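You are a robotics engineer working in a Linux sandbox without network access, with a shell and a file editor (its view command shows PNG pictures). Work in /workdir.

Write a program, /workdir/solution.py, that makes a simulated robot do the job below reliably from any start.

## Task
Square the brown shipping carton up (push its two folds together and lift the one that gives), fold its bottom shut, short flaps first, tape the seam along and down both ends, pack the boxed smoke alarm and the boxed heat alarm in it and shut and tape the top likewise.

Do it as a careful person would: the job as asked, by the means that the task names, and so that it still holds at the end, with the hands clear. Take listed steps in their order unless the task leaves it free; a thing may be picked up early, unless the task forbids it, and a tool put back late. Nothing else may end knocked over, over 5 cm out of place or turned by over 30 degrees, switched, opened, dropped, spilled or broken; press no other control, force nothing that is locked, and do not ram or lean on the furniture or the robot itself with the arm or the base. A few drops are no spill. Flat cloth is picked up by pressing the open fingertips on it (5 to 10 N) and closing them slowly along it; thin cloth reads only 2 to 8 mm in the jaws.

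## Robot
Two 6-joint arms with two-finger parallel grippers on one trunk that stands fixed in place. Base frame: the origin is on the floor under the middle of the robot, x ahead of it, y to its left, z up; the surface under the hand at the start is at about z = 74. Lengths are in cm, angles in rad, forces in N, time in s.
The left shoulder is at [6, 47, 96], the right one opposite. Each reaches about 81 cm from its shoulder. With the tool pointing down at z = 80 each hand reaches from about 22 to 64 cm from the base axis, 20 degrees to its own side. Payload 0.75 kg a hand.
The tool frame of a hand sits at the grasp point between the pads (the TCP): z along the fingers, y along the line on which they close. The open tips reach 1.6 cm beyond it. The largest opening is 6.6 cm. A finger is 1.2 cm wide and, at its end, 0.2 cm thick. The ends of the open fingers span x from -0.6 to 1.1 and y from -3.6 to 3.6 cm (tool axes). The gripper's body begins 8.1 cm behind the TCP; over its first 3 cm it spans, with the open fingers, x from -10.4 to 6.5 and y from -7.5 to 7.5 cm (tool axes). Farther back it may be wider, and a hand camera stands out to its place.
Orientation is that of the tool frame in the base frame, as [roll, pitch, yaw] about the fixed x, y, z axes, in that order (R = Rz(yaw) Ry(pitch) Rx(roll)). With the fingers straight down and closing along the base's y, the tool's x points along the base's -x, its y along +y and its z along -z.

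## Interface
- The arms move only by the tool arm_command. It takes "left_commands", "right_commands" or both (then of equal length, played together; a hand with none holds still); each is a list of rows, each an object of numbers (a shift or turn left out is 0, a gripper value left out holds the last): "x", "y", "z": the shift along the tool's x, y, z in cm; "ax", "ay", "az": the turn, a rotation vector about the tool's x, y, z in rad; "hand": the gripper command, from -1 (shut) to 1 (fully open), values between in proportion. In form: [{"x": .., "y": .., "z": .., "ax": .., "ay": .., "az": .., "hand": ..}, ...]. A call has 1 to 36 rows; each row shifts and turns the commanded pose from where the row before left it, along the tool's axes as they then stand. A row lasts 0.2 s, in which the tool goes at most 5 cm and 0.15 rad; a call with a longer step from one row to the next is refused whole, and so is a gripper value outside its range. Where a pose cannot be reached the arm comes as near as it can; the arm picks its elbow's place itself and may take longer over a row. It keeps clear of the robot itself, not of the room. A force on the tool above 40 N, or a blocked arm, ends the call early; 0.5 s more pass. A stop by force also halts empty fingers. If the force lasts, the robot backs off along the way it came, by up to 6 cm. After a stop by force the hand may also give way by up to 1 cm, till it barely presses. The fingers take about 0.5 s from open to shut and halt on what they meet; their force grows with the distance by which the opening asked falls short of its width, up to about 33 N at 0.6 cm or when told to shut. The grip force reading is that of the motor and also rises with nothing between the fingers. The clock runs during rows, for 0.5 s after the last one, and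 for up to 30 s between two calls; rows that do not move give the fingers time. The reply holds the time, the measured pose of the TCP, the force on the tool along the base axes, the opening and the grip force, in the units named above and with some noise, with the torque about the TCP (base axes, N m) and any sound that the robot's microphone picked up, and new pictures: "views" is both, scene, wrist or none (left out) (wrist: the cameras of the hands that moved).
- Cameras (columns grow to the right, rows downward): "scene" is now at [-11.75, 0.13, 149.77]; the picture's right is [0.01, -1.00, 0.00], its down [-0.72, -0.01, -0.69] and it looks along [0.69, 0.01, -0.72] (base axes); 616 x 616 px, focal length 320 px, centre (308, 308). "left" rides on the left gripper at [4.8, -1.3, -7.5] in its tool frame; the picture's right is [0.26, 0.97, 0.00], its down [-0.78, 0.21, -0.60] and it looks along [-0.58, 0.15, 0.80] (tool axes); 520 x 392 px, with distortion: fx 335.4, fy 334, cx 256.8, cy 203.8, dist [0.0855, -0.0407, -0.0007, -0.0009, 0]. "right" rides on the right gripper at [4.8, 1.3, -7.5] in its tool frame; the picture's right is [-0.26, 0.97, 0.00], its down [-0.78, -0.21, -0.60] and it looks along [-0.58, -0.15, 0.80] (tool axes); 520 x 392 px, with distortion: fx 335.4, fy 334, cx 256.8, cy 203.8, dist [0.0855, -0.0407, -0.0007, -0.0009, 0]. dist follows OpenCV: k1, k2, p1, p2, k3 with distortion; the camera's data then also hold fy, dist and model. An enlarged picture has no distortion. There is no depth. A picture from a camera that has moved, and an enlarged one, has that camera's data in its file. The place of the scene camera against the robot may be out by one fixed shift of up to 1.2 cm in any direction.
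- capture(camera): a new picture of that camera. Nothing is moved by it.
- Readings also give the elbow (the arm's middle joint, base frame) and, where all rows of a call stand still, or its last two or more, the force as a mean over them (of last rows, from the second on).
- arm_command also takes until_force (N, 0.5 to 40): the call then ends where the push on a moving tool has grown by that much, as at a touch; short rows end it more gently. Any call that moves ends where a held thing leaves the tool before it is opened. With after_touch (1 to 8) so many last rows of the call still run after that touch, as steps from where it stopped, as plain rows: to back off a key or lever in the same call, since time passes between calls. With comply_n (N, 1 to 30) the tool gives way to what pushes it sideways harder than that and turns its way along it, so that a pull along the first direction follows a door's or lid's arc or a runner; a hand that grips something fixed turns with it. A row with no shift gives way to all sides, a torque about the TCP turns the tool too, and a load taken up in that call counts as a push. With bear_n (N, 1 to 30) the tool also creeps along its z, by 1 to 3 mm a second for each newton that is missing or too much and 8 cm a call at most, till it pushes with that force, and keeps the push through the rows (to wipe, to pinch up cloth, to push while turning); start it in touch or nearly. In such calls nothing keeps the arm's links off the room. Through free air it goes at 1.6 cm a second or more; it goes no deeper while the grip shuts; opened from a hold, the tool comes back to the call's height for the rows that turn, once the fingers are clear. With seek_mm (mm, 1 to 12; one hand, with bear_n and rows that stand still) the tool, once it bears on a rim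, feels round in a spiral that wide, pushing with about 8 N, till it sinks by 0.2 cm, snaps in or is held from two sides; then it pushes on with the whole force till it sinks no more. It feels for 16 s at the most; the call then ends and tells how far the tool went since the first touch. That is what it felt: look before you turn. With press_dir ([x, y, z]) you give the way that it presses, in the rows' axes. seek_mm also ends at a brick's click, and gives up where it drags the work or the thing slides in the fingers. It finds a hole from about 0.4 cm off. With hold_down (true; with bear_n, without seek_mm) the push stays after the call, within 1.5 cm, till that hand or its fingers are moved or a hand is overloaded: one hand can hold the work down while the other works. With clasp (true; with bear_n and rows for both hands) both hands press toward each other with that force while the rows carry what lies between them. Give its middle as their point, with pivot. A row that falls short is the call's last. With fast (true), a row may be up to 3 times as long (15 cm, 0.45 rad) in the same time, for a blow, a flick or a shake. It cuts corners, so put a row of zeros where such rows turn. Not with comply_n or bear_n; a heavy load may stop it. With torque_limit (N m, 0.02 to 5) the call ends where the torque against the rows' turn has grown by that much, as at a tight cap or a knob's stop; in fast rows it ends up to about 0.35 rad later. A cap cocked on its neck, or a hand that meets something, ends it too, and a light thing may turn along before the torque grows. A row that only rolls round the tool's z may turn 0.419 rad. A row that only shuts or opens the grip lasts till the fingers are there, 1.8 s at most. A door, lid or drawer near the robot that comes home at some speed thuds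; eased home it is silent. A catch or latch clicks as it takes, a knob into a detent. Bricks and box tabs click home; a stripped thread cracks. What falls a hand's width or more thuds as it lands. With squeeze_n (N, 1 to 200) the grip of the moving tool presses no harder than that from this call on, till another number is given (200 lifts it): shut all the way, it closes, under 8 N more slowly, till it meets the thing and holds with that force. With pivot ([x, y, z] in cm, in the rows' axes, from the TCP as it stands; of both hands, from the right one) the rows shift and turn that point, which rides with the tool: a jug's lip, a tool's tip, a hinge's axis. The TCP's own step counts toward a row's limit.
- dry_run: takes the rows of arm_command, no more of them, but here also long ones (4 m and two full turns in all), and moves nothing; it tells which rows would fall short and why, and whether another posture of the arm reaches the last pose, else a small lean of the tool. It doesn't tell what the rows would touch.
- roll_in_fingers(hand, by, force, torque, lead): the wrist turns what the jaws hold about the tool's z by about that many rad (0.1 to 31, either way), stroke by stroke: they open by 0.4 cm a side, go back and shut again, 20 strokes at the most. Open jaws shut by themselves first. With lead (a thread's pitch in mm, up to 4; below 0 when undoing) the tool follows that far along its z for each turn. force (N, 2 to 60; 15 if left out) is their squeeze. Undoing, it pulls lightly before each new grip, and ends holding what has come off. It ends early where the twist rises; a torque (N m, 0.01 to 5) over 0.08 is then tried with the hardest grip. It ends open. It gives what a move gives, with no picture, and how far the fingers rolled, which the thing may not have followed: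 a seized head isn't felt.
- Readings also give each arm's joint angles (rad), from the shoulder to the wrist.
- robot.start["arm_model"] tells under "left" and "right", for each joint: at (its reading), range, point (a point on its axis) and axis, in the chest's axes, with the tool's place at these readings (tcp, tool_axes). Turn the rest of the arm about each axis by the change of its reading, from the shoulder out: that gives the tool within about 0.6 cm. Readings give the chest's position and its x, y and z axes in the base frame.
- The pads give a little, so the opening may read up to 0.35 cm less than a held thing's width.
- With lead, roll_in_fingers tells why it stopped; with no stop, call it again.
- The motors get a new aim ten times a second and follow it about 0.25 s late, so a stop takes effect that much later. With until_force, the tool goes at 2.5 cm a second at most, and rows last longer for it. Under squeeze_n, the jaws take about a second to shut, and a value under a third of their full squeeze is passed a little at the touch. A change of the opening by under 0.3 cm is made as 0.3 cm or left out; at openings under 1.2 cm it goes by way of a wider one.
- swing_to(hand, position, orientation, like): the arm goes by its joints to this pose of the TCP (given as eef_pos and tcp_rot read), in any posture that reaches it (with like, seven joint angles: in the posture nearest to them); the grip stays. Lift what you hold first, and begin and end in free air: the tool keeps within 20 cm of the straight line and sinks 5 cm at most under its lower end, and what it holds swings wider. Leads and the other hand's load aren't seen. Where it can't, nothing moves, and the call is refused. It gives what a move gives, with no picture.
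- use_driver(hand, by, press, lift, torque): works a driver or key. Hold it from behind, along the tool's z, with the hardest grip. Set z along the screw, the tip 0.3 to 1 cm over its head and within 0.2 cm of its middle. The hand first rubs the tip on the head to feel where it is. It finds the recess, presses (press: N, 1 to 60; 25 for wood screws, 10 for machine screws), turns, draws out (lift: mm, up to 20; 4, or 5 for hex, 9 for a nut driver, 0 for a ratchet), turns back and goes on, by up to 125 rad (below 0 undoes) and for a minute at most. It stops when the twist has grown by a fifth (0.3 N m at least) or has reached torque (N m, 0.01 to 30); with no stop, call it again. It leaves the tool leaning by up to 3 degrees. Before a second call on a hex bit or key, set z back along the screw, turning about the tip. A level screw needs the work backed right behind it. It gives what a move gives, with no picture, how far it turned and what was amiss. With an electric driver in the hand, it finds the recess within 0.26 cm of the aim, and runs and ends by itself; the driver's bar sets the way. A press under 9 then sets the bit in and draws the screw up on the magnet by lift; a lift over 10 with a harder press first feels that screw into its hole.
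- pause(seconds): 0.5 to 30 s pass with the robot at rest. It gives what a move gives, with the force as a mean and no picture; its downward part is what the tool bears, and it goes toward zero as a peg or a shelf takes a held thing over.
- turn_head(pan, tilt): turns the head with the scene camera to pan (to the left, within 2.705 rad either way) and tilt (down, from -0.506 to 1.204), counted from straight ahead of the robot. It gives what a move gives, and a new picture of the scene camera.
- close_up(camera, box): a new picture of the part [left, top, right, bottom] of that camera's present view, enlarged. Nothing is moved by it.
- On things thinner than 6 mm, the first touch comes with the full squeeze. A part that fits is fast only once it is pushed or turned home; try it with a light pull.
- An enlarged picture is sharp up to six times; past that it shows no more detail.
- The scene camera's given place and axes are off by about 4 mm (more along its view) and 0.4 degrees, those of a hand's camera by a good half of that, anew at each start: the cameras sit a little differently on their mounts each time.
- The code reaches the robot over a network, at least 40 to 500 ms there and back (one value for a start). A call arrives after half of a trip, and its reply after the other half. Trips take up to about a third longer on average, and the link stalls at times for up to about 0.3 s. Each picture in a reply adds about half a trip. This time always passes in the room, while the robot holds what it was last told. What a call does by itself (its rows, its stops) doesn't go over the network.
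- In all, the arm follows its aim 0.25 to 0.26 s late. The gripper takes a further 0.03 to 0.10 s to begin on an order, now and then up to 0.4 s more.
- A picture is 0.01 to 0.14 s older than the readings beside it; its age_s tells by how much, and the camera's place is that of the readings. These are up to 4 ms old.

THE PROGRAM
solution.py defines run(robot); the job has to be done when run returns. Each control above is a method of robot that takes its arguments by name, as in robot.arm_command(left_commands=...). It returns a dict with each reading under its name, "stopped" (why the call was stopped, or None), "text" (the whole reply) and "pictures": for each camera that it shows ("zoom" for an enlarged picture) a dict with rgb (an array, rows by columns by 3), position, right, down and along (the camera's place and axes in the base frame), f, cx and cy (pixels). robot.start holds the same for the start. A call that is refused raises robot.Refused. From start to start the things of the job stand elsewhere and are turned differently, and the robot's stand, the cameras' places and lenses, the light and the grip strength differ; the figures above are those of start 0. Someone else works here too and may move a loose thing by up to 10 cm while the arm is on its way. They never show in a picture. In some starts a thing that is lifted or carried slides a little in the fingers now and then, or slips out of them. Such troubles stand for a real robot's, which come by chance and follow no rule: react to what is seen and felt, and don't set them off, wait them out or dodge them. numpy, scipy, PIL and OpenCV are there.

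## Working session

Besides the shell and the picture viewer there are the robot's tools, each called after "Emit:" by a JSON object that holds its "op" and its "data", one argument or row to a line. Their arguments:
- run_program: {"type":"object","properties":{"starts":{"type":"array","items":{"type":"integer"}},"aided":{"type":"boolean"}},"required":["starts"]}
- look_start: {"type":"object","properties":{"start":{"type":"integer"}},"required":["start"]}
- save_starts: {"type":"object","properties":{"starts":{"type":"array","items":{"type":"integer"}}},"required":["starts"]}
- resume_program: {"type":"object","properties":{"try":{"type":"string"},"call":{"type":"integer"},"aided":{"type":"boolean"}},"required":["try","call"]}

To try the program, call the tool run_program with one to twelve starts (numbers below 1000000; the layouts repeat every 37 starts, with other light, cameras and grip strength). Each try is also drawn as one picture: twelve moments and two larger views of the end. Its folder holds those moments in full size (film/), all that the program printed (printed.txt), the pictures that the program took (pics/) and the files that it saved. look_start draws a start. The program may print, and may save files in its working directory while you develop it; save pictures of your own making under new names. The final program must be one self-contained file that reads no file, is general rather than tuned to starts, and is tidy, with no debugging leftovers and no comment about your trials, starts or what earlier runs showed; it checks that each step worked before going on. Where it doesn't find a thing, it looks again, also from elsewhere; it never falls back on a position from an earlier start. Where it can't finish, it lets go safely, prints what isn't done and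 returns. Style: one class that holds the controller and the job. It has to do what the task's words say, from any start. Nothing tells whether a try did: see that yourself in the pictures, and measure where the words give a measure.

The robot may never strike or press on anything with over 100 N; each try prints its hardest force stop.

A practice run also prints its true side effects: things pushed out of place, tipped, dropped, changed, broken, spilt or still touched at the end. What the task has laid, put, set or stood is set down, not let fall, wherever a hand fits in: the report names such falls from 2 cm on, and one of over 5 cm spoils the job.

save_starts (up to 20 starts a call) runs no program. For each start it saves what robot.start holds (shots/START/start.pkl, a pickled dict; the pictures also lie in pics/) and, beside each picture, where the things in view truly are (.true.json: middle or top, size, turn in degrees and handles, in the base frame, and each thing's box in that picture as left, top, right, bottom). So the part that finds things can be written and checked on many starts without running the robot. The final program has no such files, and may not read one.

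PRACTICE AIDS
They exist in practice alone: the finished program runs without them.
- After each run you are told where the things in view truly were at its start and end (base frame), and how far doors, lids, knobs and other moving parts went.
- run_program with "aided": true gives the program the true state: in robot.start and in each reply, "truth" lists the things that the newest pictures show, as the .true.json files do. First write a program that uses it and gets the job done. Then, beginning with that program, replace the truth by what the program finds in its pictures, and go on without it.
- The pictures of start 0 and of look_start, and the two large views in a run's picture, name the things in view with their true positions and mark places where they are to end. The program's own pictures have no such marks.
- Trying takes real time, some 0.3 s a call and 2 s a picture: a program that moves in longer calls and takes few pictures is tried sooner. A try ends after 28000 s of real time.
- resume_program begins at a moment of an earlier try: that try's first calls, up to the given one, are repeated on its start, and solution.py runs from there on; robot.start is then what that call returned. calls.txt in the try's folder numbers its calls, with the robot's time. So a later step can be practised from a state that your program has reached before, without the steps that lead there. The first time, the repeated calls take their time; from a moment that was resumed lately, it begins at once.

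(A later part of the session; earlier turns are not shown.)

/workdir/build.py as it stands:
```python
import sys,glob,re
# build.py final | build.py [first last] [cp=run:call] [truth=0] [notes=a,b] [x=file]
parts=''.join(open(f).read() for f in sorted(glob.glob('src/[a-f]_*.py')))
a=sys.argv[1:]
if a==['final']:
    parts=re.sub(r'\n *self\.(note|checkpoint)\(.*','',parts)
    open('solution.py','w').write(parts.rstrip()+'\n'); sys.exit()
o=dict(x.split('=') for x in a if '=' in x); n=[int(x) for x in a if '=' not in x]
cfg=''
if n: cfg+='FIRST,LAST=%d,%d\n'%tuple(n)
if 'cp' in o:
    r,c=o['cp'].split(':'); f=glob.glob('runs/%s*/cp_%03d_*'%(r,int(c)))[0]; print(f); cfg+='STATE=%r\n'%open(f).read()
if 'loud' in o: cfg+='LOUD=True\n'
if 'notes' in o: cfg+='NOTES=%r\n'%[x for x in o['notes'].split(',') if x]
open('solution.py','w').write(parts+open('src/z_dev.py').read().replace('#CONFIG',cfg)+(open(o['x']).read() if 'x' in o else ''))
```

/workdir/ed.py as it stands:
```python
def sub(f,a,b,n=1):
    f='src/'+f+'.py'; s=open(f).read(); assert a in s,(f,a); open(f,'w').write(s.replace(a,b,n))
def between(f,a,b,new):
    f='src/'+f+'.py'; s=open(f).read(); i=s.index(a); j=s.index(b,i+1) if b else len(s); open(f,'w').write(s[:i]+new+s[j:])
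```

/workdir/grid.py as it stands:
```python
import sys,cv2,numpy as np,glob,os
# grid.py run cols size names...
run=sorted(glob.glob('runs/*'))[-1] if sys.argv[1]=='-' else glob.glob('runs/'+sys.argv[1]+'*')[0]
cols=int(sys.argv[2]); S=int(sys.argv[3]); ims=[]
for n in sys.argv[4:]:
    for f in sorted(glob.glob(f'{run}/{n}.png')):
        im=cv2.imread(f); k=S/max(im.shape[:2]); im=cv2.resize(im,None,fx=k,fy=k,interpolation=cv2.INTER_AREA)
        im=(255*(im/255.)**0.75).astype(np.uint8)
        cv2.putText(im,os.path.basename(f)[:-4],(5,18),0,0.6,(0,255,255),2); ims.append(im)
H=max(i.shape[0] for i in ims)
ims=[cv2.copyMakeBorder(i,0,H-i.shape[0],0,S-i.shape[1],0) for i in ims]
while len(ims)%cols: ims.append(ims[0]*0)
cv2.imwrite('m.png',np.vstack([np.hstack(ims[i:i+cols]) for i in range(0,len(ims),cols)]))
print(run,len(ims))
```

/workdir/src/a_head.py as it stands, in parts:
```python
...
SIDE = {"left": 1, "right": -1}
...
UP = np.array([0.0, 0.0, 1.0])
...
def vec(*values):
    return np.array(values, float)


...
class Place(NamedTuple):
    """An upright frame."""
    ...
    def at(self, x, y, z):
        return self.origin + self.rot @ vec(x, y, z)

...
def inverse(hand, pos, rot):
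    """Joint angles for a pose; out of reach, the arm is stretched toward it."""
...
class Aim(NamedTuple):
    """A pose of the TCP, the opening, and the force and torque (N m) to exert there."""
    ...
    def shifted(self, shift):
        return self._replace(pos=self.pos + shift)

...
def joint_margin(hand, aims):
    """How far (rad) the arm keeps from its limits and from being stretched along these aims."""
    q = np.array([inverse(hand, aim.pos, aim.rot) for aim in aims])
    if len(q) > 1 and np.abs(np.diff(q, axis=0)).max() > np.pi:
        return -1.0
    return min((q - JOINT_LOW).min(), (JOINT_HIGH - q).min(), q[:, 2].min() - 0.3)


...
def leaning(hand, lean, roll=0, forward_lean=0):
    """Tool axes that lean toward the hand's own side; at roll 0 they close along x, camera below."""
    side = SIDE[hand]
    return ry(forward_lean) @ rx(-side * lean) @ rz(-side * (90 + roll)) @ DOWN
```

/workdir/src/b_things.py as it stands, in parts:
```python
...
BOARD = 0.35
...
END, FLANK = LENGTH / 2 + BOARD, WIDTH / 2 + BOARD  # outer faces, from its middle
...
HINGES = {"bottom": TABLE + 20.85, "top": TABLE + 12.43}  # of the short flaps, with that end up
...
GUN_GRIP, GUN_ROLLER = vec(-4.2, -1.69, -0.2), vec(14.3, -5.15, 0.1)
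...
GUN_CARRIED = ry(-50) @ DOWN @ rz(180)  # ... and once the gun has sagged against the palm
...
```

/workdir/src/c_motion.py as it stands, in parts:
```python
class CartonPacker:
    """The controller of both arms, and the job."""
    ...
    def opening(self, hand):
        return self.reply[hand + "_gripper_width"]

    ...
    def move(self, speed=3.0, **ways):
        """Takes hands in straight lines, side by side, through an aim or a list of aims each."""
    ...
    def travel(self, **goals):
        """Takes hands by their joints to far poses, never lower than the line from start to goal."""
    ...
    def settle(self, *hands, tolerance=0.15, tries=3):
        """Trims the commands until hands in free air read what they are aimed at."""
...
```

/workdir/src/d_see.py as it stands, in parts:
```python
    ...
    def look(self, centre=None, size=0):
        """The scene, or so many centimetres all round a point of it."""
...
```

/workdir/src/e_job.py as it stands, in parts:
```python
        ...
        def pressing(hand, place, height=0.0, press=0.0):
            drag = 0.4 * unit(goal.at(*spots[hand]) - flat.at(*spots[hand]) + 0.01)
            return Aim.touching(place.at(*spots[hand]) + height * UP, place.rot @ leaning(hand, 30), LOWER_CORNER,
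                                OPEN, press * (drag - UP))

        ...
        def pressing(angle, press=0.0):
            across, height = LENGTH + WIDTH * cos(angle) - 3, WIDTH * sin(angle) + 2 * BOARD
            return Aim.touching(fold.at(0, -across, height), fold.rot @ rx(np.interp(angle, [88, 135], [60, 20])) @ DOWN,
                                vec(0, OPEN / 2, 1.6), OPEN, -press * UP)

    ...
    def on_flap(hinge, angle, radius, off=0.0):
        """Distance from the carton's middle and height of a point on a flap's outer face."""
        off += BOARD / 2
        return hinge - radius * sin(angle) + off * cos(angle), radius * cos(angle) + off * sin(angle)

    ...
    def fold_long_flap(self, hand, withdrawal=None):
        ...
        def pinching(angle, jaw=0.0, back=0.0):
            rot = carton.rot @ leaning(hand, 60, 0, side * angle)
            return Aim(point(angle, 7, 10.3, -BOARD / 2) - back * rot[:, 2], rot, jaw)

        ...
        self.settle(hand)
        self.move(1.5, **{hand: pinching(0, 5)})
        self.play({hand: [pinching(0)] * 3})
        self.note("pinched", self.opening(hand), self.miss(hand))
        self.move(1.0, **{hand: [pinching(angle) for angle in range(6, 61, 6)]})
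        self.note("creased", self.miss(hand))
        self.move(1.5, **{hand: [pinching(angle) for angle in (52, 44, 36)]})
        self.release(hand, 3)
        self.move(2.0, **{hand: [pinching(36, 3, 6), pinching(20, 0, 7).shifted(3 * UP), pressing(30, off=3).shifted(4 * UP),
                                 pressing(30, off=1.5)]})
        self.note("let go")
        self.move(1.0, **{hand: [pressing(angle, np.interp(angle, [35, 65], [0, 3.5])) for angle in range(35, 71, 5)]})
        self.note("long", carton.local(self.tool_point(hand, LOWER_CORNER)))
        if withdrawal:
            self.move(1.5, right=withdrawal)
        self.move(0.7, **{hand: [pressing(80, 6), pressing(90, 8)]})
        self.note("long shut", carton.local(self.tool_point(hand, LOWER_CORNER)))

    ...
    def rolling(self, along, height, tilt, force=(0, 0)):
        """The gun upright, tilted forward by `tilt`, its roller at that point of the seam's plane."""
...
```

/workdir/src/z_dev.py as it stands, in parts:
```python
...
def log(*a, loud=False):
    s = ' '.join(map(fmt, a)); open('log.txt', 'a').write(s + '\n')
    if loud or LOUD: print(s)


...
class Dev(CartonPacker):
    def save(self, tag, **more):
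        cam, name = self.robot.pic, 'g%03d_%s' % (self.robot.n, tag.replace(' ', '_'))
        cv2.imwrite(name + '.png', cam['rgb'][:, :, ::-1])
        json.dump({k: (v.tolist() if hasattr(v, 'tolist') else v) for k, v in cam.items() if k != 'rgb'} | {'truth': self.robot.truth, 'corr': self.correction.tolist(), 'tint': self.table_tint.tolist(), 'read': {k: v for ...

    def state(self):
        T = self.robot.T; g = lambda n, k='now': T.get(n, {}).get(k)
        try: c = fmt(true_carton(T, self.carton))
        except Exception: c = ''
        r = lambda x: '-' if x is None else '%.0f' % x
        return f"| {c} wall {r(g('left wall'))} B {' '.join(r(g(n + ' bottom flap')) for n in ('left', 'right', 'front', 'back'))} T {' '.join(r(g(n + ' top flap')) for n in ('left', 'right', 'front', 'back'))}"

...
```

Emit:
{"op": "resume_program", "data": {
  "try": "071_start5",
  "call": 152,
  "aided": true
}}

```text
start 5: the program ran to its end; ended at 370 s after 37 calls; force stops 0; side effects: shipper back bottom is still touched; shipper front bottom is still touched; sh smoke is still touched; sh heat is still touched; picture: runs/075_start5/film.png
truly, at the start (base frame, cm): brown shipping carton middle [34.3, -24.0, 74.2], turned -62.0 degrees; boxed smoke alarm middle [30.8, 4.6, 79.2], turned 70.0 degrees; brown shipping carton inside top [29.3, -26.7, 82.8], turned -62.0 degrees; boxed heat alarm middle [48.6, 4.4, 79.2], turned 162.0 degrees; brown shipping carton back wall middle [42.3, -39.0, 75.2], turned to 178.0 degrees (shut 90.0, open 0.0); brown shipping carton back bottom flap middle [32.9, -44.0, 75.2], turned to 0.0 degrees (shut 90.0, open 0.0); brown shipping carton back top flap middle [51.7, -34.1, 75.2], turned to -0.0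 degrees (shut 90.0, open 0.0); brown shipping carton left top flap middle [41.7, -16.1, 74.9], turned to 0.0 degrees (shut 90.0, open 0.0); red tape gun middle [42.4, -63.8, 76.9], turned 5.0 degrees; brown shipping carton left wall middle [32.7, -20.9, 74.9], turned to 2.0 degrees (shut 90.0, open 0.0); brown shipping carton front bottom flap middle [24.9, -29.0, 74.2], turned to 0.0 degrees (shut 90.0, open 0.0); brown shipping carton front top flap middle [43.7, -19.0, 74.2], turned to 0.0 degrees (shut 90.0, open 0.0); brown shipping carton left bottom flap middle [23.6, -25.7, 74.9], turned to 0.0 degrees (shut 90.0, open 0.0); carton leaflet middle [72.3, -32.0, 87.3], turned -100.0 degrees
truly, at the end (base frame, cm): brown shipping carton middle [29.8, -7.0, 88.9], turned -92.0 degrees; boxed smoke alarm middle [-2.1, 0.2, 88.5], turned -91.0 degrees; brown shipping carton inside top [38.5, -7.3, 94.6], turned -92.0 degrees; boxed heat alarm middle [9.0, -0.1, 88.5], turned -90.0 degrees; brown shipping carton front bottom flap middle [34.1, -7.2, 95.2], turned to 89.9 degrees (shut 90.0, open 0.0); brown shipping carton left bottom flap middle [38.6, 0.5, 94.8], turned to 89.7 degrees (shut 90.0, open 0.0); brown shipping carton right bottom flap middle [38.3, -15.2, 94.8], turned to 89.7 degrees (shut 90.0, open 0.0); brown shipping carton back bottom flap middle [44.3, -7.6, 98.4], turned to 41.7 degrees (shut 90.0, open 0.0); brown shipping carton left wall middle [38.8, 4.8, 88.9], turned to 89.4 degrees (shut 90.0, open 0.0); brown shipping carton right wall middle [38.1, -19.5, 88.9], turned to 89.4 degrees (shut 90.0, open 0.0); brown shipping carton back wall middle [47.1, -7.7, 88.9], turned to 90.6 degrees (shut 90.0, open 0.0); brown shipping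 carton front top flap middle [29.9, -7.0, 78.3], turned to 1.4 degrees (shut 90.0, open 0.0); brown shipping carton left top flap middle [38.8, 4.8, 78.7], turned to 0.0 degrees (shut 90.0, open 0.0); brown shipping carton right top flap middle [38.1, -19.5, 78.7], turned to -0.0 degrees (shut 90.0, open 0.0); brown shipping carton back top flap middle [47.1, -7.7, 78.3], turned to 1.1 degrees (shut 90.0, open 0.0); carton leaflet middle [72.3, -32.0, 87.3], turned -100.0 degrees
truly, parts that move: brown shipping carton back wall turns from 90 (shut) to 0 (open) degrees: 178 at the start, 90.2 to 178 on the way, 90.6 at the end; brown shipping carton back bottom flap turns from 90 (shut) to 0 (open) degrees: 0 at the start, -4.4 to 41.7 on the way, 41.7 at the end; brown shipping carton back top flap turns from 90 (shut) to 0 (open) degrees: -0 at the start, -2.3 to 3.2 on the way, 1.1 at the end; brown shipping carton left top flap turns from 90 (shut) to 0 (open) degrees: 0 at the start, 0 to 0 on the way, 0 at the end; brown shipping carton left wall turns from 90 (shut) to 0 (open) degrees: 2 at the start, 2 to 89.8 on the way, 89.4 at the end; brown shipping carton front bottom flap turns from 90 (shut) to 0 (open) degrees: 0 at the start, 0 to 89.9 on the way, 89.9 at the end; brown shipping carton front top flap turns from 90 (shut) to 0 (open) degrees: 0 at the start, -0.1 to 2.9 on the way, 1.4 at the end; brown shipping carton left bottom flap turns from 90 (shut) to 0 (open) degrees: 0 at the start, 0 to 102 on the way, 89.7 at the end
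== 152 t=300 4 folding the bottom shut
154 seen carton (38.2 -6.8 94.8|1) 0.90  ERR -0.00 0.74 0.8 | (38.2 -7.5 88.9|0) wall 88 B 0 -0 0 0 T - -0 - -
160 short  | (37.9 -7.1 88.9|1) wall 88 B 99 93 0 0 T 0 -0 3 -2
163 released  | (38.0 -7.1 88.9|1) wall 88 B 101 49 0 0 T 0 -0 2 -1
166 wedge [ 4.36  4.84 -1.02]  | (38.2 -7.3 88.9|1) wall 89 B 99 100 0 -4 T 0 -0 1 0
== 166 t=323 wedge
171 pinched 0.25 [ 0.04 -0.22  0.2 ]  | (38.2 -7.3 88.9|1) wall 89 B 100 101 1 -4 T 0 -0 1 1
173 creased [ 0.02 -0.15  0.21]  | (38.2 -7.3 88.9|1) wall 89 B 100 101 58 -4 T 0 -0 1 0
177 let go  | (38.2 -7.3 88.9|1) wall 89 B 100 102 28 -4 T 0 -0 1 1
179 long [-3.62  4.05  2.77]  | (38.5 -7.4 88.9|0) wall 90 B 100 102 67 -4 T 0 -0 0 2
182 long shut [-2.77  4.35  0.81]  | (39.0 -7.2 88.9|0) wall 90 B 90 90 90 -1 T 0 -0 -0 3
187 pinched 0.27 [ 0.11 -0.09 -0.06]  | (38.8 -7.2 88.9|-1) wall 90 B 90 90 90 0 T 0 -0 1 2
  TEXT 188 right hand out of reach, approached as far as the arm can: row 17 (row 17: joint 6 at its end (1 is at the shoulder); short by 0.7 cm and 0.105 rad)
FAILED Stopped('a pose was out of reach') ['<lambda>:1227', 'fold_shut:1090', 'fold_long_flap:1067', 'move:490', 'play:459', 'after_stop:470']
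189 failed  | (38.5 -7.3 88.9|-2) wall 89 B 90 90 90 42 T 0 -0 1 1
```

```bash
cd /workdir; cat > k2.py <<'EOF'
import glob
exec(''.join(open(f).read() for f in sorted(glob.glob('src/[a-e]_*.py'))))
np.set_printoptions(precision=2,suppress=True,linewidth=170)
for end in HINGES:
  for hand,side in SIDE.items():
    for roll in (0,180):
      out=[]
      for lean in (35,45,60,70):
        ms=[]
        for dx,dy,yaw in product((-2,2),(-2,2),(-6,6)):
            carton=Place(vec(38+dx,-6+dy,HINGES[end]),yaw)
            def pinching(angle,back=0):
                a,h=CartonPacker.on_flap(FLANK-BOARD/2,angle,7,-BOARD/2)
                rot=carton.rot@leaning(hand,lean,roll,side*angle)
                return Aim(carton.at(-side*a,side*10.3,BOARD+h)-back*rot[:,2],rot)
            ms.append(joint_margin(hand,[pinching(0,7)]+[pinching(a) for a in range(0,61,6)]+[pinching(36,6)]))
        out.append(min(ms))
      print(end,hand,roll,np.array(out))
carton=Place(vec(38,-6,HINGES['bottom']),0); hand='right'; side=-1; roll=0; lean=60
for a in range(0,61,12): p=pinching(a); print(a,inverse(hand,p.pos,p.rot))
EOF
python3 k2.py
```

```text
bottom left 0 [0.17 0.37 0.32 0.4 ]
bottom left 180 [0.17 0.37 0.32 0.4 ]
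bottom right 0 [-1. -1. -1. -1.]
bottom right 180 [-1.   -1.    0.43  0.68]
top left 0 [0.11 0.26 0.34 0.43]
top left 180 [0.11 0.26 0.34 0.44]
top right 0 [-1. -1. -1. -1.]
top right 180 [-1.   -1.    0.33  0.58]
0 [ 0.32  0.31  1.62  1.15  1.13 -1.75]
12 [ 0.35  0.21  1.78  1.22  0.98 -2.  ]
24 [ 0.38  0.13  1.93  1.35  0.84 -2.3 ]
36 [ 0.41  0.08  2.07  1.57  0.74 -2.69]
48 [0.45 0.06 2.19 1.87 0.71 3.14]
60 [0.48 0.09 2.29 2.17 0.77 2.66]
```

```bash
cd /workdir; cat > /tmp/p.py <<'EOF'
from ed import *
sub('e_job','leaning(hand, 60, 0, side * angle)','leaning(hand, 64, 90 - 90 * side, side * angle)')
sub('e_job','''        self.move(2.0, **{hand: [pinching(36, 3, 6), pinching(20, 0, 7).shifted(3 * UP), pressing(30, off=3).shifted(4 * UP),
                                 pressing(30, off=1.5)]})
''','''        self.move(2.0, **{hand: pinching(36, 3, 6)})
        self.travel(**{hand: pressing(30, off=3).shifted(carton.rot @ vec(0, side * 12, 5))})
        self.move(**{hand: [pressing(30, off=3).shifted(3 * UP), pressing(30, off=1.5)]})
''')
EOF
python3 /tmp/p.py; python3 build.py 4 10 cp=071_start5:152 notes=long,across,aloft,over
```

```text
runs/071_start5/cp_152_4_folding_the_bottom_shut.b64
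```

Emit:
{"op": "resume_program", "data": {
  "try": "071_start5",
  "call": 152,
  "aided": true
}}

```text
start 5: the program ran to its end; ended at 643 s after 154 calls; force stops 1, the hardest at 43 N; side effects: sh smoke is still touched; sh heat is still touched; shipper front top is still touched; picture: runs/076_start5/film.png
truly, at the start (base frame, cm): brown shipping carton middle [34.3, -24.0, 74.2], turned -62.0 degrees; boxed smoke alarm middle [30.8, 4.6, 79.2], turned 70.0 degrees; brown shipping carton inside top [29.3, -26.7, 82.8], turned -62.0 degrees; boxed heat alarm middle [48.6, 4.4, 79.2], turned 162.0 degrees; brown shipping carton back wall middle [42.3, -39.0, 75.2], turned to 178.0 degrees (shut 90.0, open 0.0); brown shipping carton back bottom flap middle [32.9, -44.0, 75.2], turned to 0.0 degrees (shut 90.0, open 0.0); brown shipping carton back top flap middle [51.7, -34.1, 75.2], turned to -0.0 degrees (shut 90.0, open 0.0); brown shipping carton left top flap middle [41.7, -16.1, 74.9], turned to 0.0 degrees (shut 90.0, open 0.0); red tape gun middle [42.4, -63.8, 76.9], turned 5.0 degrees; brown shipping carton left wall middle [32.7, -20.9, 74.9], turned to 2.0 degrees (shut 90.0, open 0.0); brown shipping carton front bottom flap middle [24.9, -29.0, 74.2], turned to 0.0 degrees (shut 90.0, open 0.0); brown shipping carton front top flap middle [43.7, -19.0, 74.2], turned to 0.0 degrees (shut 90.0, open 0.0); brown shipping carton left bottom flap middle [23.6, -25.7, 74.9], turned to 0.0 degrees (shut 90.0, open 0.0); carton leaflet middle [72.3, -32.0, 87.3], turned -100.0 degrees
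truly, at the end (base frame, cm): brown shipping carton middle [44.7, -5.5, 84.3], turned -93.0 degrees; boxed smoke alarm middle [-2.1, 0.2, 88.5], turned -91.0 degrees; boxed heat alarm middle [31.2, 0.7, 85.1], turned -97.0 degrees; brown shipping carton back top flap middle [25.3, -4.7, 90.6], turned to -1.4 degrees (shut 90.0, open 0.0); brown shipping carton left top flap middle [34.5, 7.2, 92.3], turned to 0.0 degrees (shut 90.0, open 0.0); brown shipping carton back wall middle [27.8, -4.8, 80.3], turned to 90.5 degrees (shut 90.0, open 0.0); brown shipping carton left wall middle [36.8, 7.0, 82.3], turned to 89.5 degrees (shut 90.0, open 0.0); brown shipping carton front top flap middle [39.6, -5.2, 92.7], turned to 44.6 degrees (shut 90.0, open 0.0); brown shipping carton left bottom flap middle [38.0, 2.7, 76.5], turned to 89.0 degrees (shut 90.0, open 0.0); brown shipping carton back bottom flap middle [33.6, -5.1, 74.2], turned to 76.8 degrees (shut 90.0, open 0.0); brown shipping carton front bottom flap middle [42.3, -5.3, 76.1], turned to 75.5 degrees (shut 90.0, open 0.0); brown shipping carton right top flap middle [33.3, -17.2, 92.3], turned to -0.0 degrees (shut 90.0, open 0.0); brown shipping carton right bottom flap middle [37.2, -13.0, 76.5], turned to 89.1 degrees (shut 90.0, open 0.0); brown shipping carton right wall middle [35.7, -17.3, 82.3], turned to 89.5 degrees (shut 90.0, open 0.0)
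truly, parts that move: brown shipping carton back wall turns from 90 (shut) to 0 (open) degrees: 178 at the start, 87.9 to 178 on the way, 90.5 at the end; brown shipping carton back bottom flap turns from 90 (shut) to 0 (open) degrees: 0 at the start, -3.6 to 90.3 on the way, 76.8 at the end; brown shipping carton back top flap turns from 90 (shut) to 0 (open) degrees: -0 at the start, -3 to 3 on the way, -1.4 at the end; brown shipping carton left top flap turns from 90 (shut) to 0 (open) degrees: 0 at the start, 0 to 0 on the way, 0 at the end; brown shipping carton left wall turns from 90 (shut) to 0 (open) degrees: 2 at the start, 2 to 92.1 on the way, 89.5 at the end; brown shipping carton front bottom flap turns from 90 (shut) to 0 (open) degrees: 0 at the start, 0 to 90.3 on the way, 75.5 at the end; brown shipping carton front top flap turns from 90 (shut) to 0 (open) degrees: 0 at the start, -0.8 to 44.7 on the way, 44.6 at the end; brown shipping carton left bottom flap turns from 90 (shut) to 0 (open) degrees: 0 at the start, 0 to 99.8 on the way, 89 at the end
287 seen carton (31.0 -5.0 86.4|17) 0.51  ERR -1.70 0.35 18.7 | (32.8 -5.4 84.5|-2) wall 90 B - 88 - - T 0 -0 0 1
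289 seen carton (28.4 -5.6 86.4|-7) 0.53  ERR -4.32 -0.22 -5.6 | (32.8 -5.4 84.5|-2) wall 90 B - 88 - - T 0 -0 0 1
  TEXT 305 stopped in row 11 (right hand): the force on the tool passed its limit at 43 N (the readings are from after the stop); the commanded pose is now the measured one
FAILED Stopped('stopped in row 11 (right hand): the force on the tool passed its limit at 43 N (the readings are from after the stop); the commanded pose is now the measured one') ['pack:796', 'pack_box:787', 'set_down:746', 'move:490', 'play:459', 'after_stop:470']
306 failed  | (36.2 -5.2 82.3|-3) wall 90 B 89 89 76 77 T 0 -0 45 -1
```

```bash
cd /workdir; cut -c1-200 runs/076_start5/log.txt
```

```text
== 152 t=300 4 folding the bottom shut
154 seen carton (38.3 -6.8 94.8|1) 0.90  ERR 0.00 0.72 0.8 | (38.2 -7.5 88.9|0) wall 88 B 0 -0 0 0 T - -0 - -
159 short  
161 released  
163 wedge [ 4.64  4.89 -0.26]  
== 163 t=322 wedge
168 pinched 0.25 [ 0.09 -0.1  -0.  ]  
169 creased [-0.14 -0.24  0.05]  
174 let go  
176 long [-3.42  4.11  2.59]  | (38.3 -7.4 88.9|1) wall 89 B 98 100 70 -4 T 0 -0 0 1
179 long shut [-2.82  4.23  0.77]  | (38.5 -7.3 88.9|-0) wall 89 B 90 90 90 -1 T 0 -0 -1 3
183 pinched 0.27 [ 0.15 -0.    0.2 ]  
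184 creased [0.12 0.03 0.51]  
189 let go  
191 long [ 3.32 -4.78  2.86]  | (38.3 -7.4 88.9|-0) wall 88 B 90 90 90 68 T 0 -0 1 1
193 long shut [ 2.8  -4.69  0.67]  | (38.2 -7.4 88.9|-0) wall 88 B 90 90 90 90 T 0 -0 1 0
196 across [0.58 8.51 0.69]  | (38.5 -7.4 88.9|-0) wall 88 B 90 90 89 90 T 0 -0 -0 1
199 across [-0.02 -8.71  0.68]  | (38.5 -7.4 88.9|-0) wall 88 B 90 90 90 90 T 0 -0 -0 2
200 seen carton (38.3 -6.6 94.8|0) 0.84  ERR -0.17 0.75 0.4 | (38.5 -7.4 88.9|-0) wall 88 B 90 90 90 90 T 0 -0 -1 2
== 200 t=400 5 taping the bottom
206 seen carton (37.5 -10.7 94.8|45) 0.67  ERR 0.19 0.53 1.2 | (37.3 -11.2 88.9|44) wall 88 B 90 90 90 90 T 0 -0 1 0
208 seen tape gun (42.7 -63.2 74.0|6) 0.93  ERR 0.27 0.61 0.7
214 still (42.7 -63.2 74.0|6) (42.7 -63.2 74.0|6) 169.70 170.05 0.93  
== 219 t=439 gun bottom
225 roll [-13.4  -5.5  -5. ] [0.01 0.12 0.11]  
226 roll [-13.3  -1.5  -5. ] [-0.3   0.08 -0.06]  
227 roll [-13.2   0.   -5. ] [-0.28  0.02 -0.07]  
228 roll [-13.2   0.5  -5. ] [-0.36  0.04 -0.09]  
229 roll [-13.2   1.   -5. ] [-0.39  0.07 -0.12]  
230 roll [-13.2   1.5  -5. ] [0.12 0.74 0.38]  
231 roll [-13.2   2.   -5. ] [0.31 5.04 0.49]  
232 roll [-10.2   1.6  -5. ] [ 0.23 -0.3   0.2 ]  
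233 roll [-2.8  1.8 -5. ] [-0.32  0.24 -0.02]  
238 roll [ 9.2  1.8 35. ] [ 0.02 -4.65  0.15]  
239 roll [11.   1.9 50. ] [-0.28  0.4  -0.1 ]  
240 roll [12.   1.8 55. ] [-0.34  0.08 -0.11]  
241 roll [12.5  1.8 55. ] [-0.37  0.01 -0.09]  
242 roll [13.   1.8 55. ] [-0.66  1.18 -1.71]  
243 roll [13.3 -0.7 60. ] [-0.41 -0.35  0.06]  
244 roll [13.  -5.2 60. ] [-0.03 -0.24  0.53]  
245 roll [12.8 -5.2 28. ] [0.08 1.08 1.19]  
246 roll [15.8  6.  30. ] [-0.36  0.23 -0.  ]  
== 258 t=541 6 turning the carton back
259 seen carton (40.5 -15.4 94.8|44) 0.92  ERR 0.72 0.20 1.2 | (39.8 -15.7 88.9|43) wall 90 B 87 88 51 52 T - -0 2 -
261 seen carton (40.5 -15.5 94.8|44) 0.92  ERR 0.75 0.18 1.2 | (39.8 -15.7 88.9|43) wall 90 B 87 88 51 52 T - -0 2 -
== 267 t=560 7 turning the carton over
268 seen carton (37.8 -6.0 94.8|-0) 0.91  ERR -0.04 0.36 0.2 | (37.9 -6.4 88.9|-1) wall 90 B 88 88 52 52 T - -0 - -
278 aloft  | (38.3 -5.5 90.7|-2) wall 90 B 87 87 50 50 T 0 -0 0 1
== 282 t=609 8 packing the alarms
284 seen smoke alarm (-2.1 0.3 83.3|89) 0.89  ERR -0.01 0.15 0.1
286 seen heat alarm (9.0 0.1 83.3|90) 0.87  ERR -0.03 0.22 0.1
287 seen carton (31.0 -5.0 86.4|17) 0.51  ERR -1.70 0.35 18.7 | (32.8 -5.4 84.5|-2) wall 90 B - 88 - - T 0 -0 0 1
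289 seen carton (28.4 -5.6 86.4|-7) 0.53  ERR -4.32 -0.22 -5.6 | (32.8 -5.4 84.5|-2) wall 90 B - 88 - - T 0 -0 0 1
291 seen heat alarm (9.0 0.1 83.3|90) 0.87  ERR -0.02 0.22 0.2
296 still (9.0 0.1 83.3|90) (9.0 1.1 83.3|90) 28.98 29.29 0.37  
304 over [29.24  0.07 95.59]  | (34.4 -5.4 83.9|-2) wall 90 B 88 88 51 61 T 0 -0 0 1
  TEXT 305 stopped in row 11 (right hand): the force on the tool passed its limit at 43 N (the readings are from after the stop); the commanded pose is now the measured one
FAILED Stopped('stopped in row 11 (right hand): the force on the tool passed its limit at 43 N (the readings are from after the stop); the commanded pose is now the measured one') ['pack:796', 'pack_b
306 failed  | (36.2 -5.2 82.3|-3) wall 90 B 89 89 76 77 T 0 -0 45 -1
```

View /workdir/runs/076_start5/film.png

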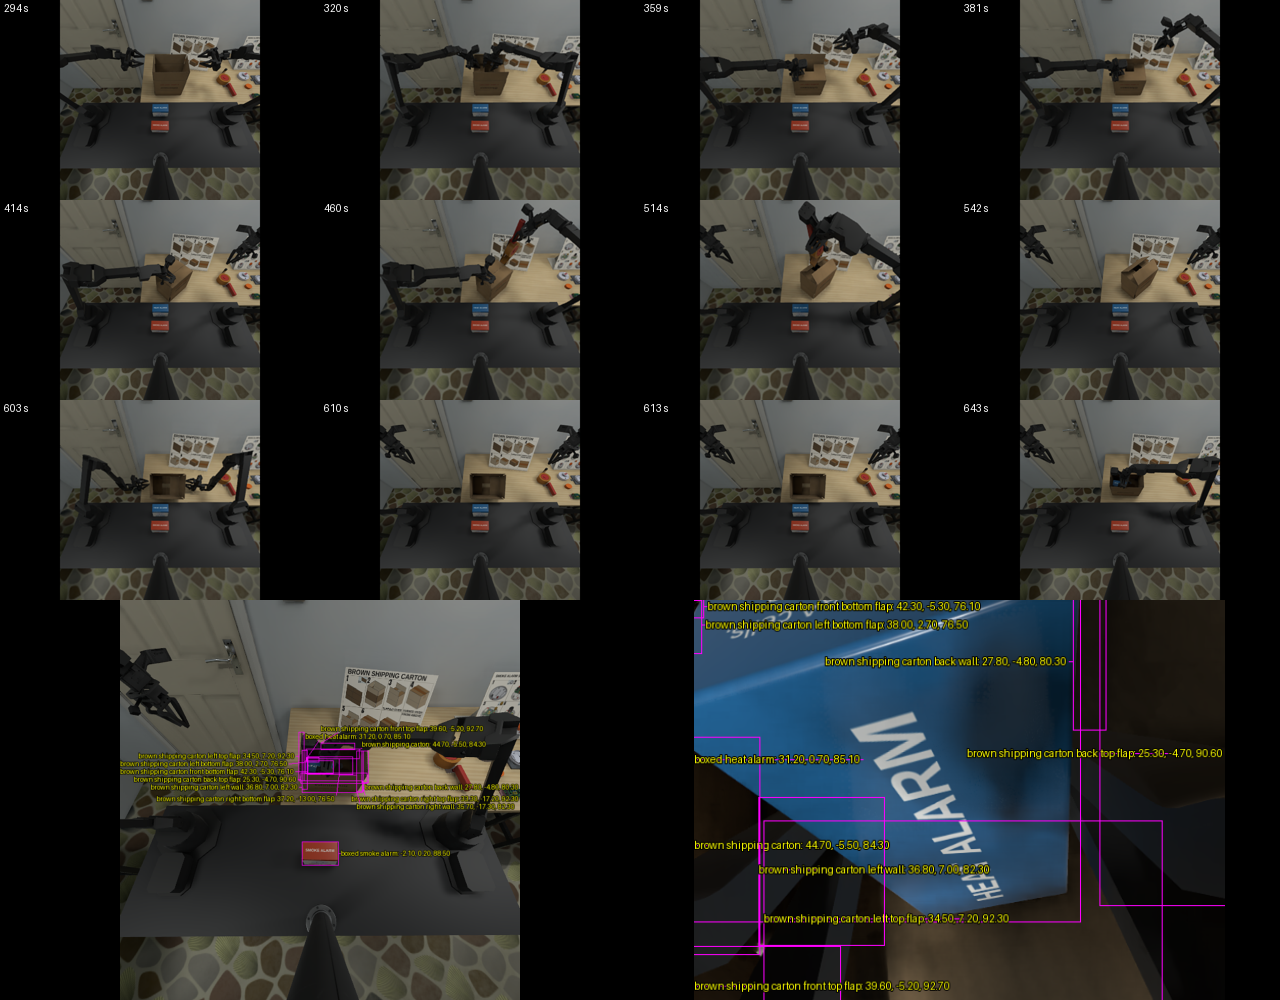

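```bash
cd /workdir; ls runs/060_start15 runs/062_start15 | head -60; cat runs/060_start15/printed.txt | cut -c1-200 | tail -40; cat runs/062_start15/printed.txt | cut -c1-200 | tail -30
```

```text
runs/060_start15:
calls.txt
cp_113_4_folding_the_bottom_shut.b64
cp_153_5_taping_the_bottom.b64
cp_174_gun_bottom.b64
cp_213_6_end.b64
film
film.png
g115_bottom_open.json
g115_bottom_open.png
g122_short.json
g122_short.png
g125_wedge.json
g125_wedge.png
g131_long.json
g131_long.png
g135_long_shut.json
g135_long_shut.png
g140_long.json
g140_long.png
g143_long_shut.json
g143_long_shut.png
g147_across.json
g147_across.png
g151_across.json
g151_across.png
g153_bottom_shut.json
g153_bottom_shut.png
g160_bottom_shut.json
g160_bottom_shut.png
g161_gun.json
g161_gun.png
g169_gun.json
g169_gun.png
g215_end.json
g215_end.png
pics
printed.txt
solution.py

runs/062_start15:
calls.txt
cp_287_9_folding_the_top_shut.b64
cp_327_10_taping_the_top.b64
cp_346_gun_top.b64
cp_384_11_end.b64
film
film.png
g289_top_open.json
g289_top_open.png
g296_short.json
g296_short.png
g299_wedge.json
g299_wedge.png
g305_long.json
g305_long.png
g309_long_shut.json
g309_long_shut.png
g314_long.json
g314_long.png
== 113 t=216 4 folding the bottom shut
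   carton [38.05 -6.95 94.85] 1.1
122 short  | [38.  -6.5 88.9] 2 wall 87.7 B[100.3, 106.4, -1.5, -1.5] T[0, -0, 0.9, 0.5]
125 wedge  | [38.  -6.5 88.9] 2 wall 87.7 B[101.5, 103.9, -1.5, -1.5] T[0, -0, 0.9, 0.5]
131 long [-4.6   3.57  2.45]  | [38.2 -6.6 88.9] 2 wall 88.3 B[100.2, 103.2, 68.5, -1.5] T[0, -0, -0, 2]
135 long shut [-4.    3.7   0.92]  | [38.7 -6.6 88.9] 1 wall 87.7 B[89.7, 89.7, 89.8, -1.5] T[0, -0, -1.7, 3.7]
140 long [ 4.26 -4.18  1.61]  | [38.4 -6.6 88.9] 1 wall 87.7 B[89.7, 89.7, 90, 83.1] T[0, -0, 0.4, 1.6]
143 long shut [ 4.16 -4.2   1.04]  | [38.4 -6.6 88.9] 1 wall 87.7 B[90, 90, 90, 90.3] T[0, -0, 0.6, 1.4]
147 across [0.63 8.63 0.81]  | [38.2 -6.6 88.9] 1 wall 87.7 B[90, 90, 89.4, 90.3] T[0, -0, 1.3, 0.7]
151 across [ 0.01 -8.52  0.9 ]  | [38.4 -6.6 88.9] 1 wall 87.7 B[90, 90, 90.3, 90.3] T[0, -0, -0.1, 2.1]
   carton [38.45 -6.6  94.85] 0.6
== 153 t=276 5 taping the bottom
   carton [ 37.65 -10.65  94.85] 49.5
== 174 t=318 gun bottom
180 roll (-13.4, -5.5, -5, (8, 0)) [0.18 0.14 0.07] rip 
181 roll (np.float64(-13.25823987939297), -1.5, -5, (8, 0)) [-0.03  0.13  0.03] rip 
182 roll (np.float64(-13.130824795414311), np.float64(0.0), -5, (8, 0)) [-0.05  0.05 -0.01] rip 
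183 roll (np.float64(-13.130824795414311), np.float64(0.5), -5, (8, 0)) [-0.1   0.08 -0.02]  
184 roll (np.float64(-13.130824795414311), np.float64(1.0), -5, (8, 0)) [0.06 0.24 0.22] rip 
185 roll (np.float64(-13.130824795414311), np.float64(1.5), -5, (8, 0)) [0.3  0.71 0.51]  
186 roll (np.float64(-13.130824795414311), np.float64(2.0), -5, (8, 0)) [0.73 5.06 0.58]  
187 roll (np.float64(-10.130824795414311), 1.6, -5, (0, -8)) [ 0.32 -0.04  0.29]  
188 roll (np.float64(-2.7308247954143106), np.float64(1.8854637887705636), -5, (1, -8)) [-0.09  0.26 -0.06] rip, rip 
193 roll (np.float64(9.26917520458569), np.float64(1.824651050880155), 35, (1, -8)) [-0.1  -0.    0.02] rip, rip, rip, rip 
194 roll (np.float64(11.119175204585689), np.float64(1.8408759421250225), 50, (1, -8)) [-0.16  0.01 -0.04] rip 
195 roll (np.float64(12.119175204585689), np.float64(1.8020015878844622), 55, (0, -8)) [-0.22  0.21 -0.25]  
196 roll (np.float64(12.619175204585689), np.float64(1.8020015878844622), 55, (0, -8)) [-0.32  0.82 -1.77]  
197 roll (np.float64(12.91917520458569), np.float64(-0.6979984121155378), 60, (-8, 0)) [ 0.07 -0.47 -0.08] rip 
198 roll (np.float64(12.453607717708637), np.float64(-5.197998412115538), 60, (-8, 0)) [ 0.06 -0.07 -0.03] rip 
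199 roll (np.float64(12.379925744736429), np.float64(-5.197998412115538), 28, (-5, 0)) [0.22 0.96 1.01] snap 
200 roll (np.float64(15.379925744736429), 6, 30) [-0.03  0.2  -0.06]  
== 213 t=427 6 end
215 end  | [ 37.4 -10.7  88.9] 49 wall 87.8 B[90, 90, 90.2, 90.2] T[-, -0, 1, -]
296 short  | [37.8 -4.8 80.5] -3 wall 87.8 B[89.7, 89.7, 90, 90] T[97.7, 97.7, -0.3, 0.5]
299 wedge  | [37.8 -4.8 80.5] -3 wall 87.8 B[89.7, 89.7, 90, 90] T[97.9, 95.6, -2.6, 0.5]
305 long [-4.73  3.48  2.29]  | [37.8 -4.8 80.5] -3 wall 87.7 B[89.7, 89.7, 90, 90] T[87.7, 95.3, -2.8, 69.3]
309 long shut [-4.35  3.49  0.91]  | [38.  -4.9 80.5] -3 wall 87.7 B[89.7, 89.7, 90, 90] T[89.7, 89.7, -1.4, 90]
314 long [ 4.39 -4.15  1.8 ]  | [38.  -4.9 80.5] -3 wall 87.7 B[89.7, 89.7, 90, 90] T[89.7, 89.7, 80.5, 89.7]
317 long shut [ 4.21 -4.15  1.02]  | [38.  -4.9 80.5] -3 wall 87.7 B[89.7, 89.7, 90, 90] T[90, 90, 90.3, 89.6]
321 across [0.48 8.71 0.74]  | [38.  -4.9 80.5] -3 wall 87.7 B[89.7, 89.7, 90, 90] T[90, 90, 90.3, 89.7]
325 across [-0.08 -8.7   0.85]  | [38.  -4.9 80.5] -3 wall 87.8 B[89.7, 89.7, 90, 90] T[90, 90, 90.3, 90.3]
   carton [37.95 -4.9  86.43] -3.4
== 327 t=642 10 taping the top
   carton [ 37.95 -10.45  86.43] 46.6
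== 346 t=684 gun top
352 roll [-13.4  -5.5  -5. ] [0.24 0.2  0.06] rip 
353 roll [-13.2  -1.5  -5. ] [ 0.11  0.14 -0.07] rip 
354 roll [-13.1   0.   -5. ] [ 0.05 -0.02 -0.09] rip 
355 roll [-13.1   0.5  -5. ] [ 0.15 -0.01 -0.1 ]  
356 roll [-13.1   1.   -5. ] [0.43 0.6  0.63] rip 
357 roll [-13.1   1.5  -5. ] [0.75 4.78 1.01]  
358 roll [-10.1   1.6  -5. ] [0.2  0.3  0.25] rip 
359 roll [-2.7  1.8 -5. ] [-0.13  0.11 -0.07] rip 
364 roll [ 9.3  1.8 35. ] [-0.15 -0.44 -0.03] rip, rip, rip, rip, rip 
365 roll [11.2  1.7 50. ] [-0.16 -0.19 -0.07] rip 
366 roll [12.2  1.7 55. ] [-0.11 -0.75 -0.14]  
367 roll [12.7  1.7 55. ] [-0.56  0.5  -1.36]  
368 roll [13.  -0.8 60. ] [-0.15 -0.55 -0.24] rip 
369 roll [12.4 -5.3 60. ] [-0.14 -0.11 -0.19] rip 
370 roll [12.3 -5.3 28. ] [-0.05  1.16  0.76] snap, rip, snap 
371 roll [15.3  6.  30. ] [-0.24 -0.03 -0.41]  
== 384 t=788 11 end
386 end  | [ 38.  -10.5  80.5] 47 wall - B[-, -, -, -] T[90, 90, 90.3, 90.1]
```

```bash
cd /workdir; cat > x5.py <<'EOF'

def snap(job, tag, centre, size=16, wrist=None):
    job.look(centre, size); job.save(tag)
    T = job.robot.T
    g = T.get('red tape gun')
    log(tag, job.state(), g and {k: v for k, v in g.items() if k in ('centre', 'yaw', 'size', 'tilt')}, ' '.join(job.robot.heard)); job.robot.heard.clear()
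    for h in wrist or ():
        job.robot.capture(camera=h); job.save(tag + '_' + h)

def custom(job):
    self = job
    self.roller = GUN_CARRIED.T @ (GUN_ROLLER - GUN_GRIP)
    wall, top, tail = END + 1.05, 1.6, -5.5
    start = self.rolling(-wall - 3, 3, 0)
    log('open', self.opening('right'))
    self.travel(right=start.shifted(vec(-3, -10, 0)))
    self.move(2.0, right=[start, self.rolling(-wall - 2, tail, -5)])
    self.settle("right")
    c = self.carton.at(0, -wall, 0)
    snap(job, 'before', c, 22, ['right'])
    log(job.robot.T.get('red tape gun'))
    near = -wall + self.roll((-wall, tail, -5), (-wall, tail, -5, (8, 0)))[0]
    snap(job, 'press', c, 22, ['right'])
    near += self.roll((near, tail, -5, (8, 0)), (near, -1.5, -5, (8, 0)))[0]
    snap(job, 'up', c, 22, ['right'])
EOF
python3 build.py cp=076_start5:219 x=x5.py loud=1
```

```text
runs/076_start5/cp_219_gun_bottom.b64
```

Emit:
{"op": "resume_program", "data": {
  "try": "076_start5",
  "call": 219,
  "aided": true
}}

```text
start 5: the program ran to its end; ended at 462 s after 14 calls; force stops 0; side effects: shipper back bottom is still touched; shipper front bottom is still touched; sh gun is still touched; sh smoke is still touched; sh heat is still touched; picture: runs/077_start5/film.png
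truly, at the start (base frame, cm): brown shipping carton middle [34.3, -24.0, 74.2], turned -62.0 degrees; boxed smoke alarm middle [30.8, 4.6, 79.2], turned 70.0 degrees; brown shipping carton inside top [29.3, -26.7, 82.8], turned -62.0 degrees; boxed heat alarm middle [48.6, 4.4, 79.2], turned 162.0 degrees; brown shipping carton back wall middle [42.3, -39.0, 75.2], turned to 178.0 degrees (shut 90.0, open 0.0); brown shipping carton back bottom flap middle [32.9, -44.0, 75.2], turned to 0.0 degrees (shut 90.0, open 0.0); brown shipping carton back top flap middle [51.7, -34.1, 75.2], turned to -0.0 degrees (shut 90.0, open 0.0); brown shipping carton left top flap middle [41.7, -16.1, 74.9], turned to 0.0 degrees (shut 90.0, open 0.0); red tape gun middle [42.4, -63.8, 76.9], turned 5.0 degrees; brown shipping carton left wall middle [32.7, -20.9, 74.9], turned to 2.0 degrees (shut 90.0, open 0.0); brown shipping carton front bottom flap middle [24.9, -29.0, 74.2], turned to 0.0 degrees (shut 90.0, open 0.0); brown shipping carton front top flap middle [43.7, -19.0, 74.2], turned to 0.0 degrees (shut 90.0, open 0.0); brown shipping carton left bottom flap middle [23.6, -25.7, 74.9], turned to 0.0 degrees (shut 90.0, open 0.0); carton leaflet middle [72.3, -32.0, 87.3], turned -100.0 degrees
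truly, at the end (base frame, cm): brown shipping carton middle [30.8, -17.0, 89.0], turned -46.0 degrees; boxed smoke alarm middle [-2.1, 0.2, 88.5], turned -91.0 degrees; brown shipping carton inside top [37.0, -10.9, 94.7], turned -46.0 degrees; boxed heat alarm middle [9.0, -0.1, 88.5], turned -90.0 degrees; brown shipping carton left bottom flap middle [31.7, -5.5, 94.8], turned to 90.0 degrees (shut 90.0, open 0.0); red tape gun middle [50.4, -24.3, 106.7], turned 45.0 degrees; brown shipping carton left wall middle [28.8, -2.4, 88.9], turned to 88.2 degrees (shut 90.0, open 0.0); brown shipping carton front bottom flap middle [33.9, -14.0, 95.3], turned to 90.3 degrees (shut 90.0, open 0.0); brown shipping carton back bottom flap middle [40.5, -8.3, 95.3], turned to 90.3 degrees (shut 90.0, open 0.0); brown shipping carton back wall middle [43.7, -5.3, 89.0], turned to 91.8 degrees (shut 90.0, open 0.0); brown shipping carton right bottom flap middle [42.7, -16.7, 94.9], turned to 90.0 degrees (shut 90.0, open 0.0); brown shipping carton left top flap middle [28.8, -2.4, 78.6], turned to 0.0 degrees (shut 90.0, open 0.0); brown shipping carton front top flap middle [30.9, -17.0, 78.3], turned to 1.1 degrees (shut 90.0, open 0.0); brown shipping carton right wall middle [45.7, -19.9, 89.0], turned to 88.2 degrees (shut 90.0, open 0.0); brown shipping carton back top flap middle [43.7, -5.4, 78.3], turned to -0.2 degrees (shut 90.0, open 0.0); carton leaflet middle [72.3, -32.0, 87.3], turned -100.0 degrees
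truly, parts that move: brown shipping carton back wall turns from 90 (shut) to 0 (open) degrees: 178 at the start, 90.8 to 178 on the way, 91.8 at the end; brown shipping carton back bottom flap turns from 90 (shut) to 0 (open) degrees: 0 at the start, -3.6 to 90.3 on the way, 90.3 at the end; brown shipping carton back top flap turns from 90 (shut) to 0 (open) degrees: -0 at the start, -3 to 3 on the way, -0.2 at the end; brown shipping carton left top flap turns from 90 (shut) to 0 (open) degrees: 0 at the start, 0 to 0 on the way, 0 at the end; brown shipping carton left wall turns from 90 (shut) to 0 (open) degrees: 2 at the start, 2 to 89.2 on the way, 88.2 at the end; brown shipping carton front bottom flap turns from 90 (shut) to 0 (open) degrees: 0 at the start, 0 to 90.3 on the way, 90.3 at the end; brown shipping carton front top flap turns from 90 (shut) to 0 (open) degrees: 0 at the start, -0.8 to 3.5 on the way, 1.1 at the end; brown shipping carton left bottom flap turns from 90 (shut) to 0 (open) degrees: 0 at the start, 0 to 99.8 on the way, 90 at the end
open 2.17
before | (37.3 -11.2 88.9|44) wall 88 B 90 90 90 90 T 0 -0 1 0 {'centre': [52.9, -26.6, 102.7], 'size': [30.7, 12.5, 5.8], 'yaw': 105.0, 'tilt': 93} 
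{'name': 'red tape gun', 'centre': [52.9, -26.6, 102.7], 'size': [30.7, 12.5, 5.8], 'yaw': 105.0, 'tilt': 93, 'foot_top_z': [86.6, 118.7], 'handles': [[52.0, -26.4, 112.2]]}
228 roll [-13.4  -5.5  -5. ] [0.15 0.15 0.19] rip 
press | (37.3 -11.1 88.9|44) wall 88 B 90 90 90 90 T 0 - 1 0 {'centre': [50.6, -24.2, 103.1], 'size': [30.7, 12.5, 5.8], 'yaw': 44.0, 'tilt': 93} 
231 roll [-13.3  -1.5  -5. ] [-0.11  0.09 -0.23] rip 
up | (37.2 -11.1 89.0|44) wall 88 B 90 90 90 90 T 0 - 1 -0 {'centre': [50.4, -24.3, 106.7], 'size': [30.7, 12.5, 5.8], 'yaw': 45.0, 'tilt': 93}
```

```bash
cd /workdir; python3 grid.py - 3 560 'g*before' 'g*press' 'g*up' 'g*_right'
```

```text
runs/077_start5 6
```

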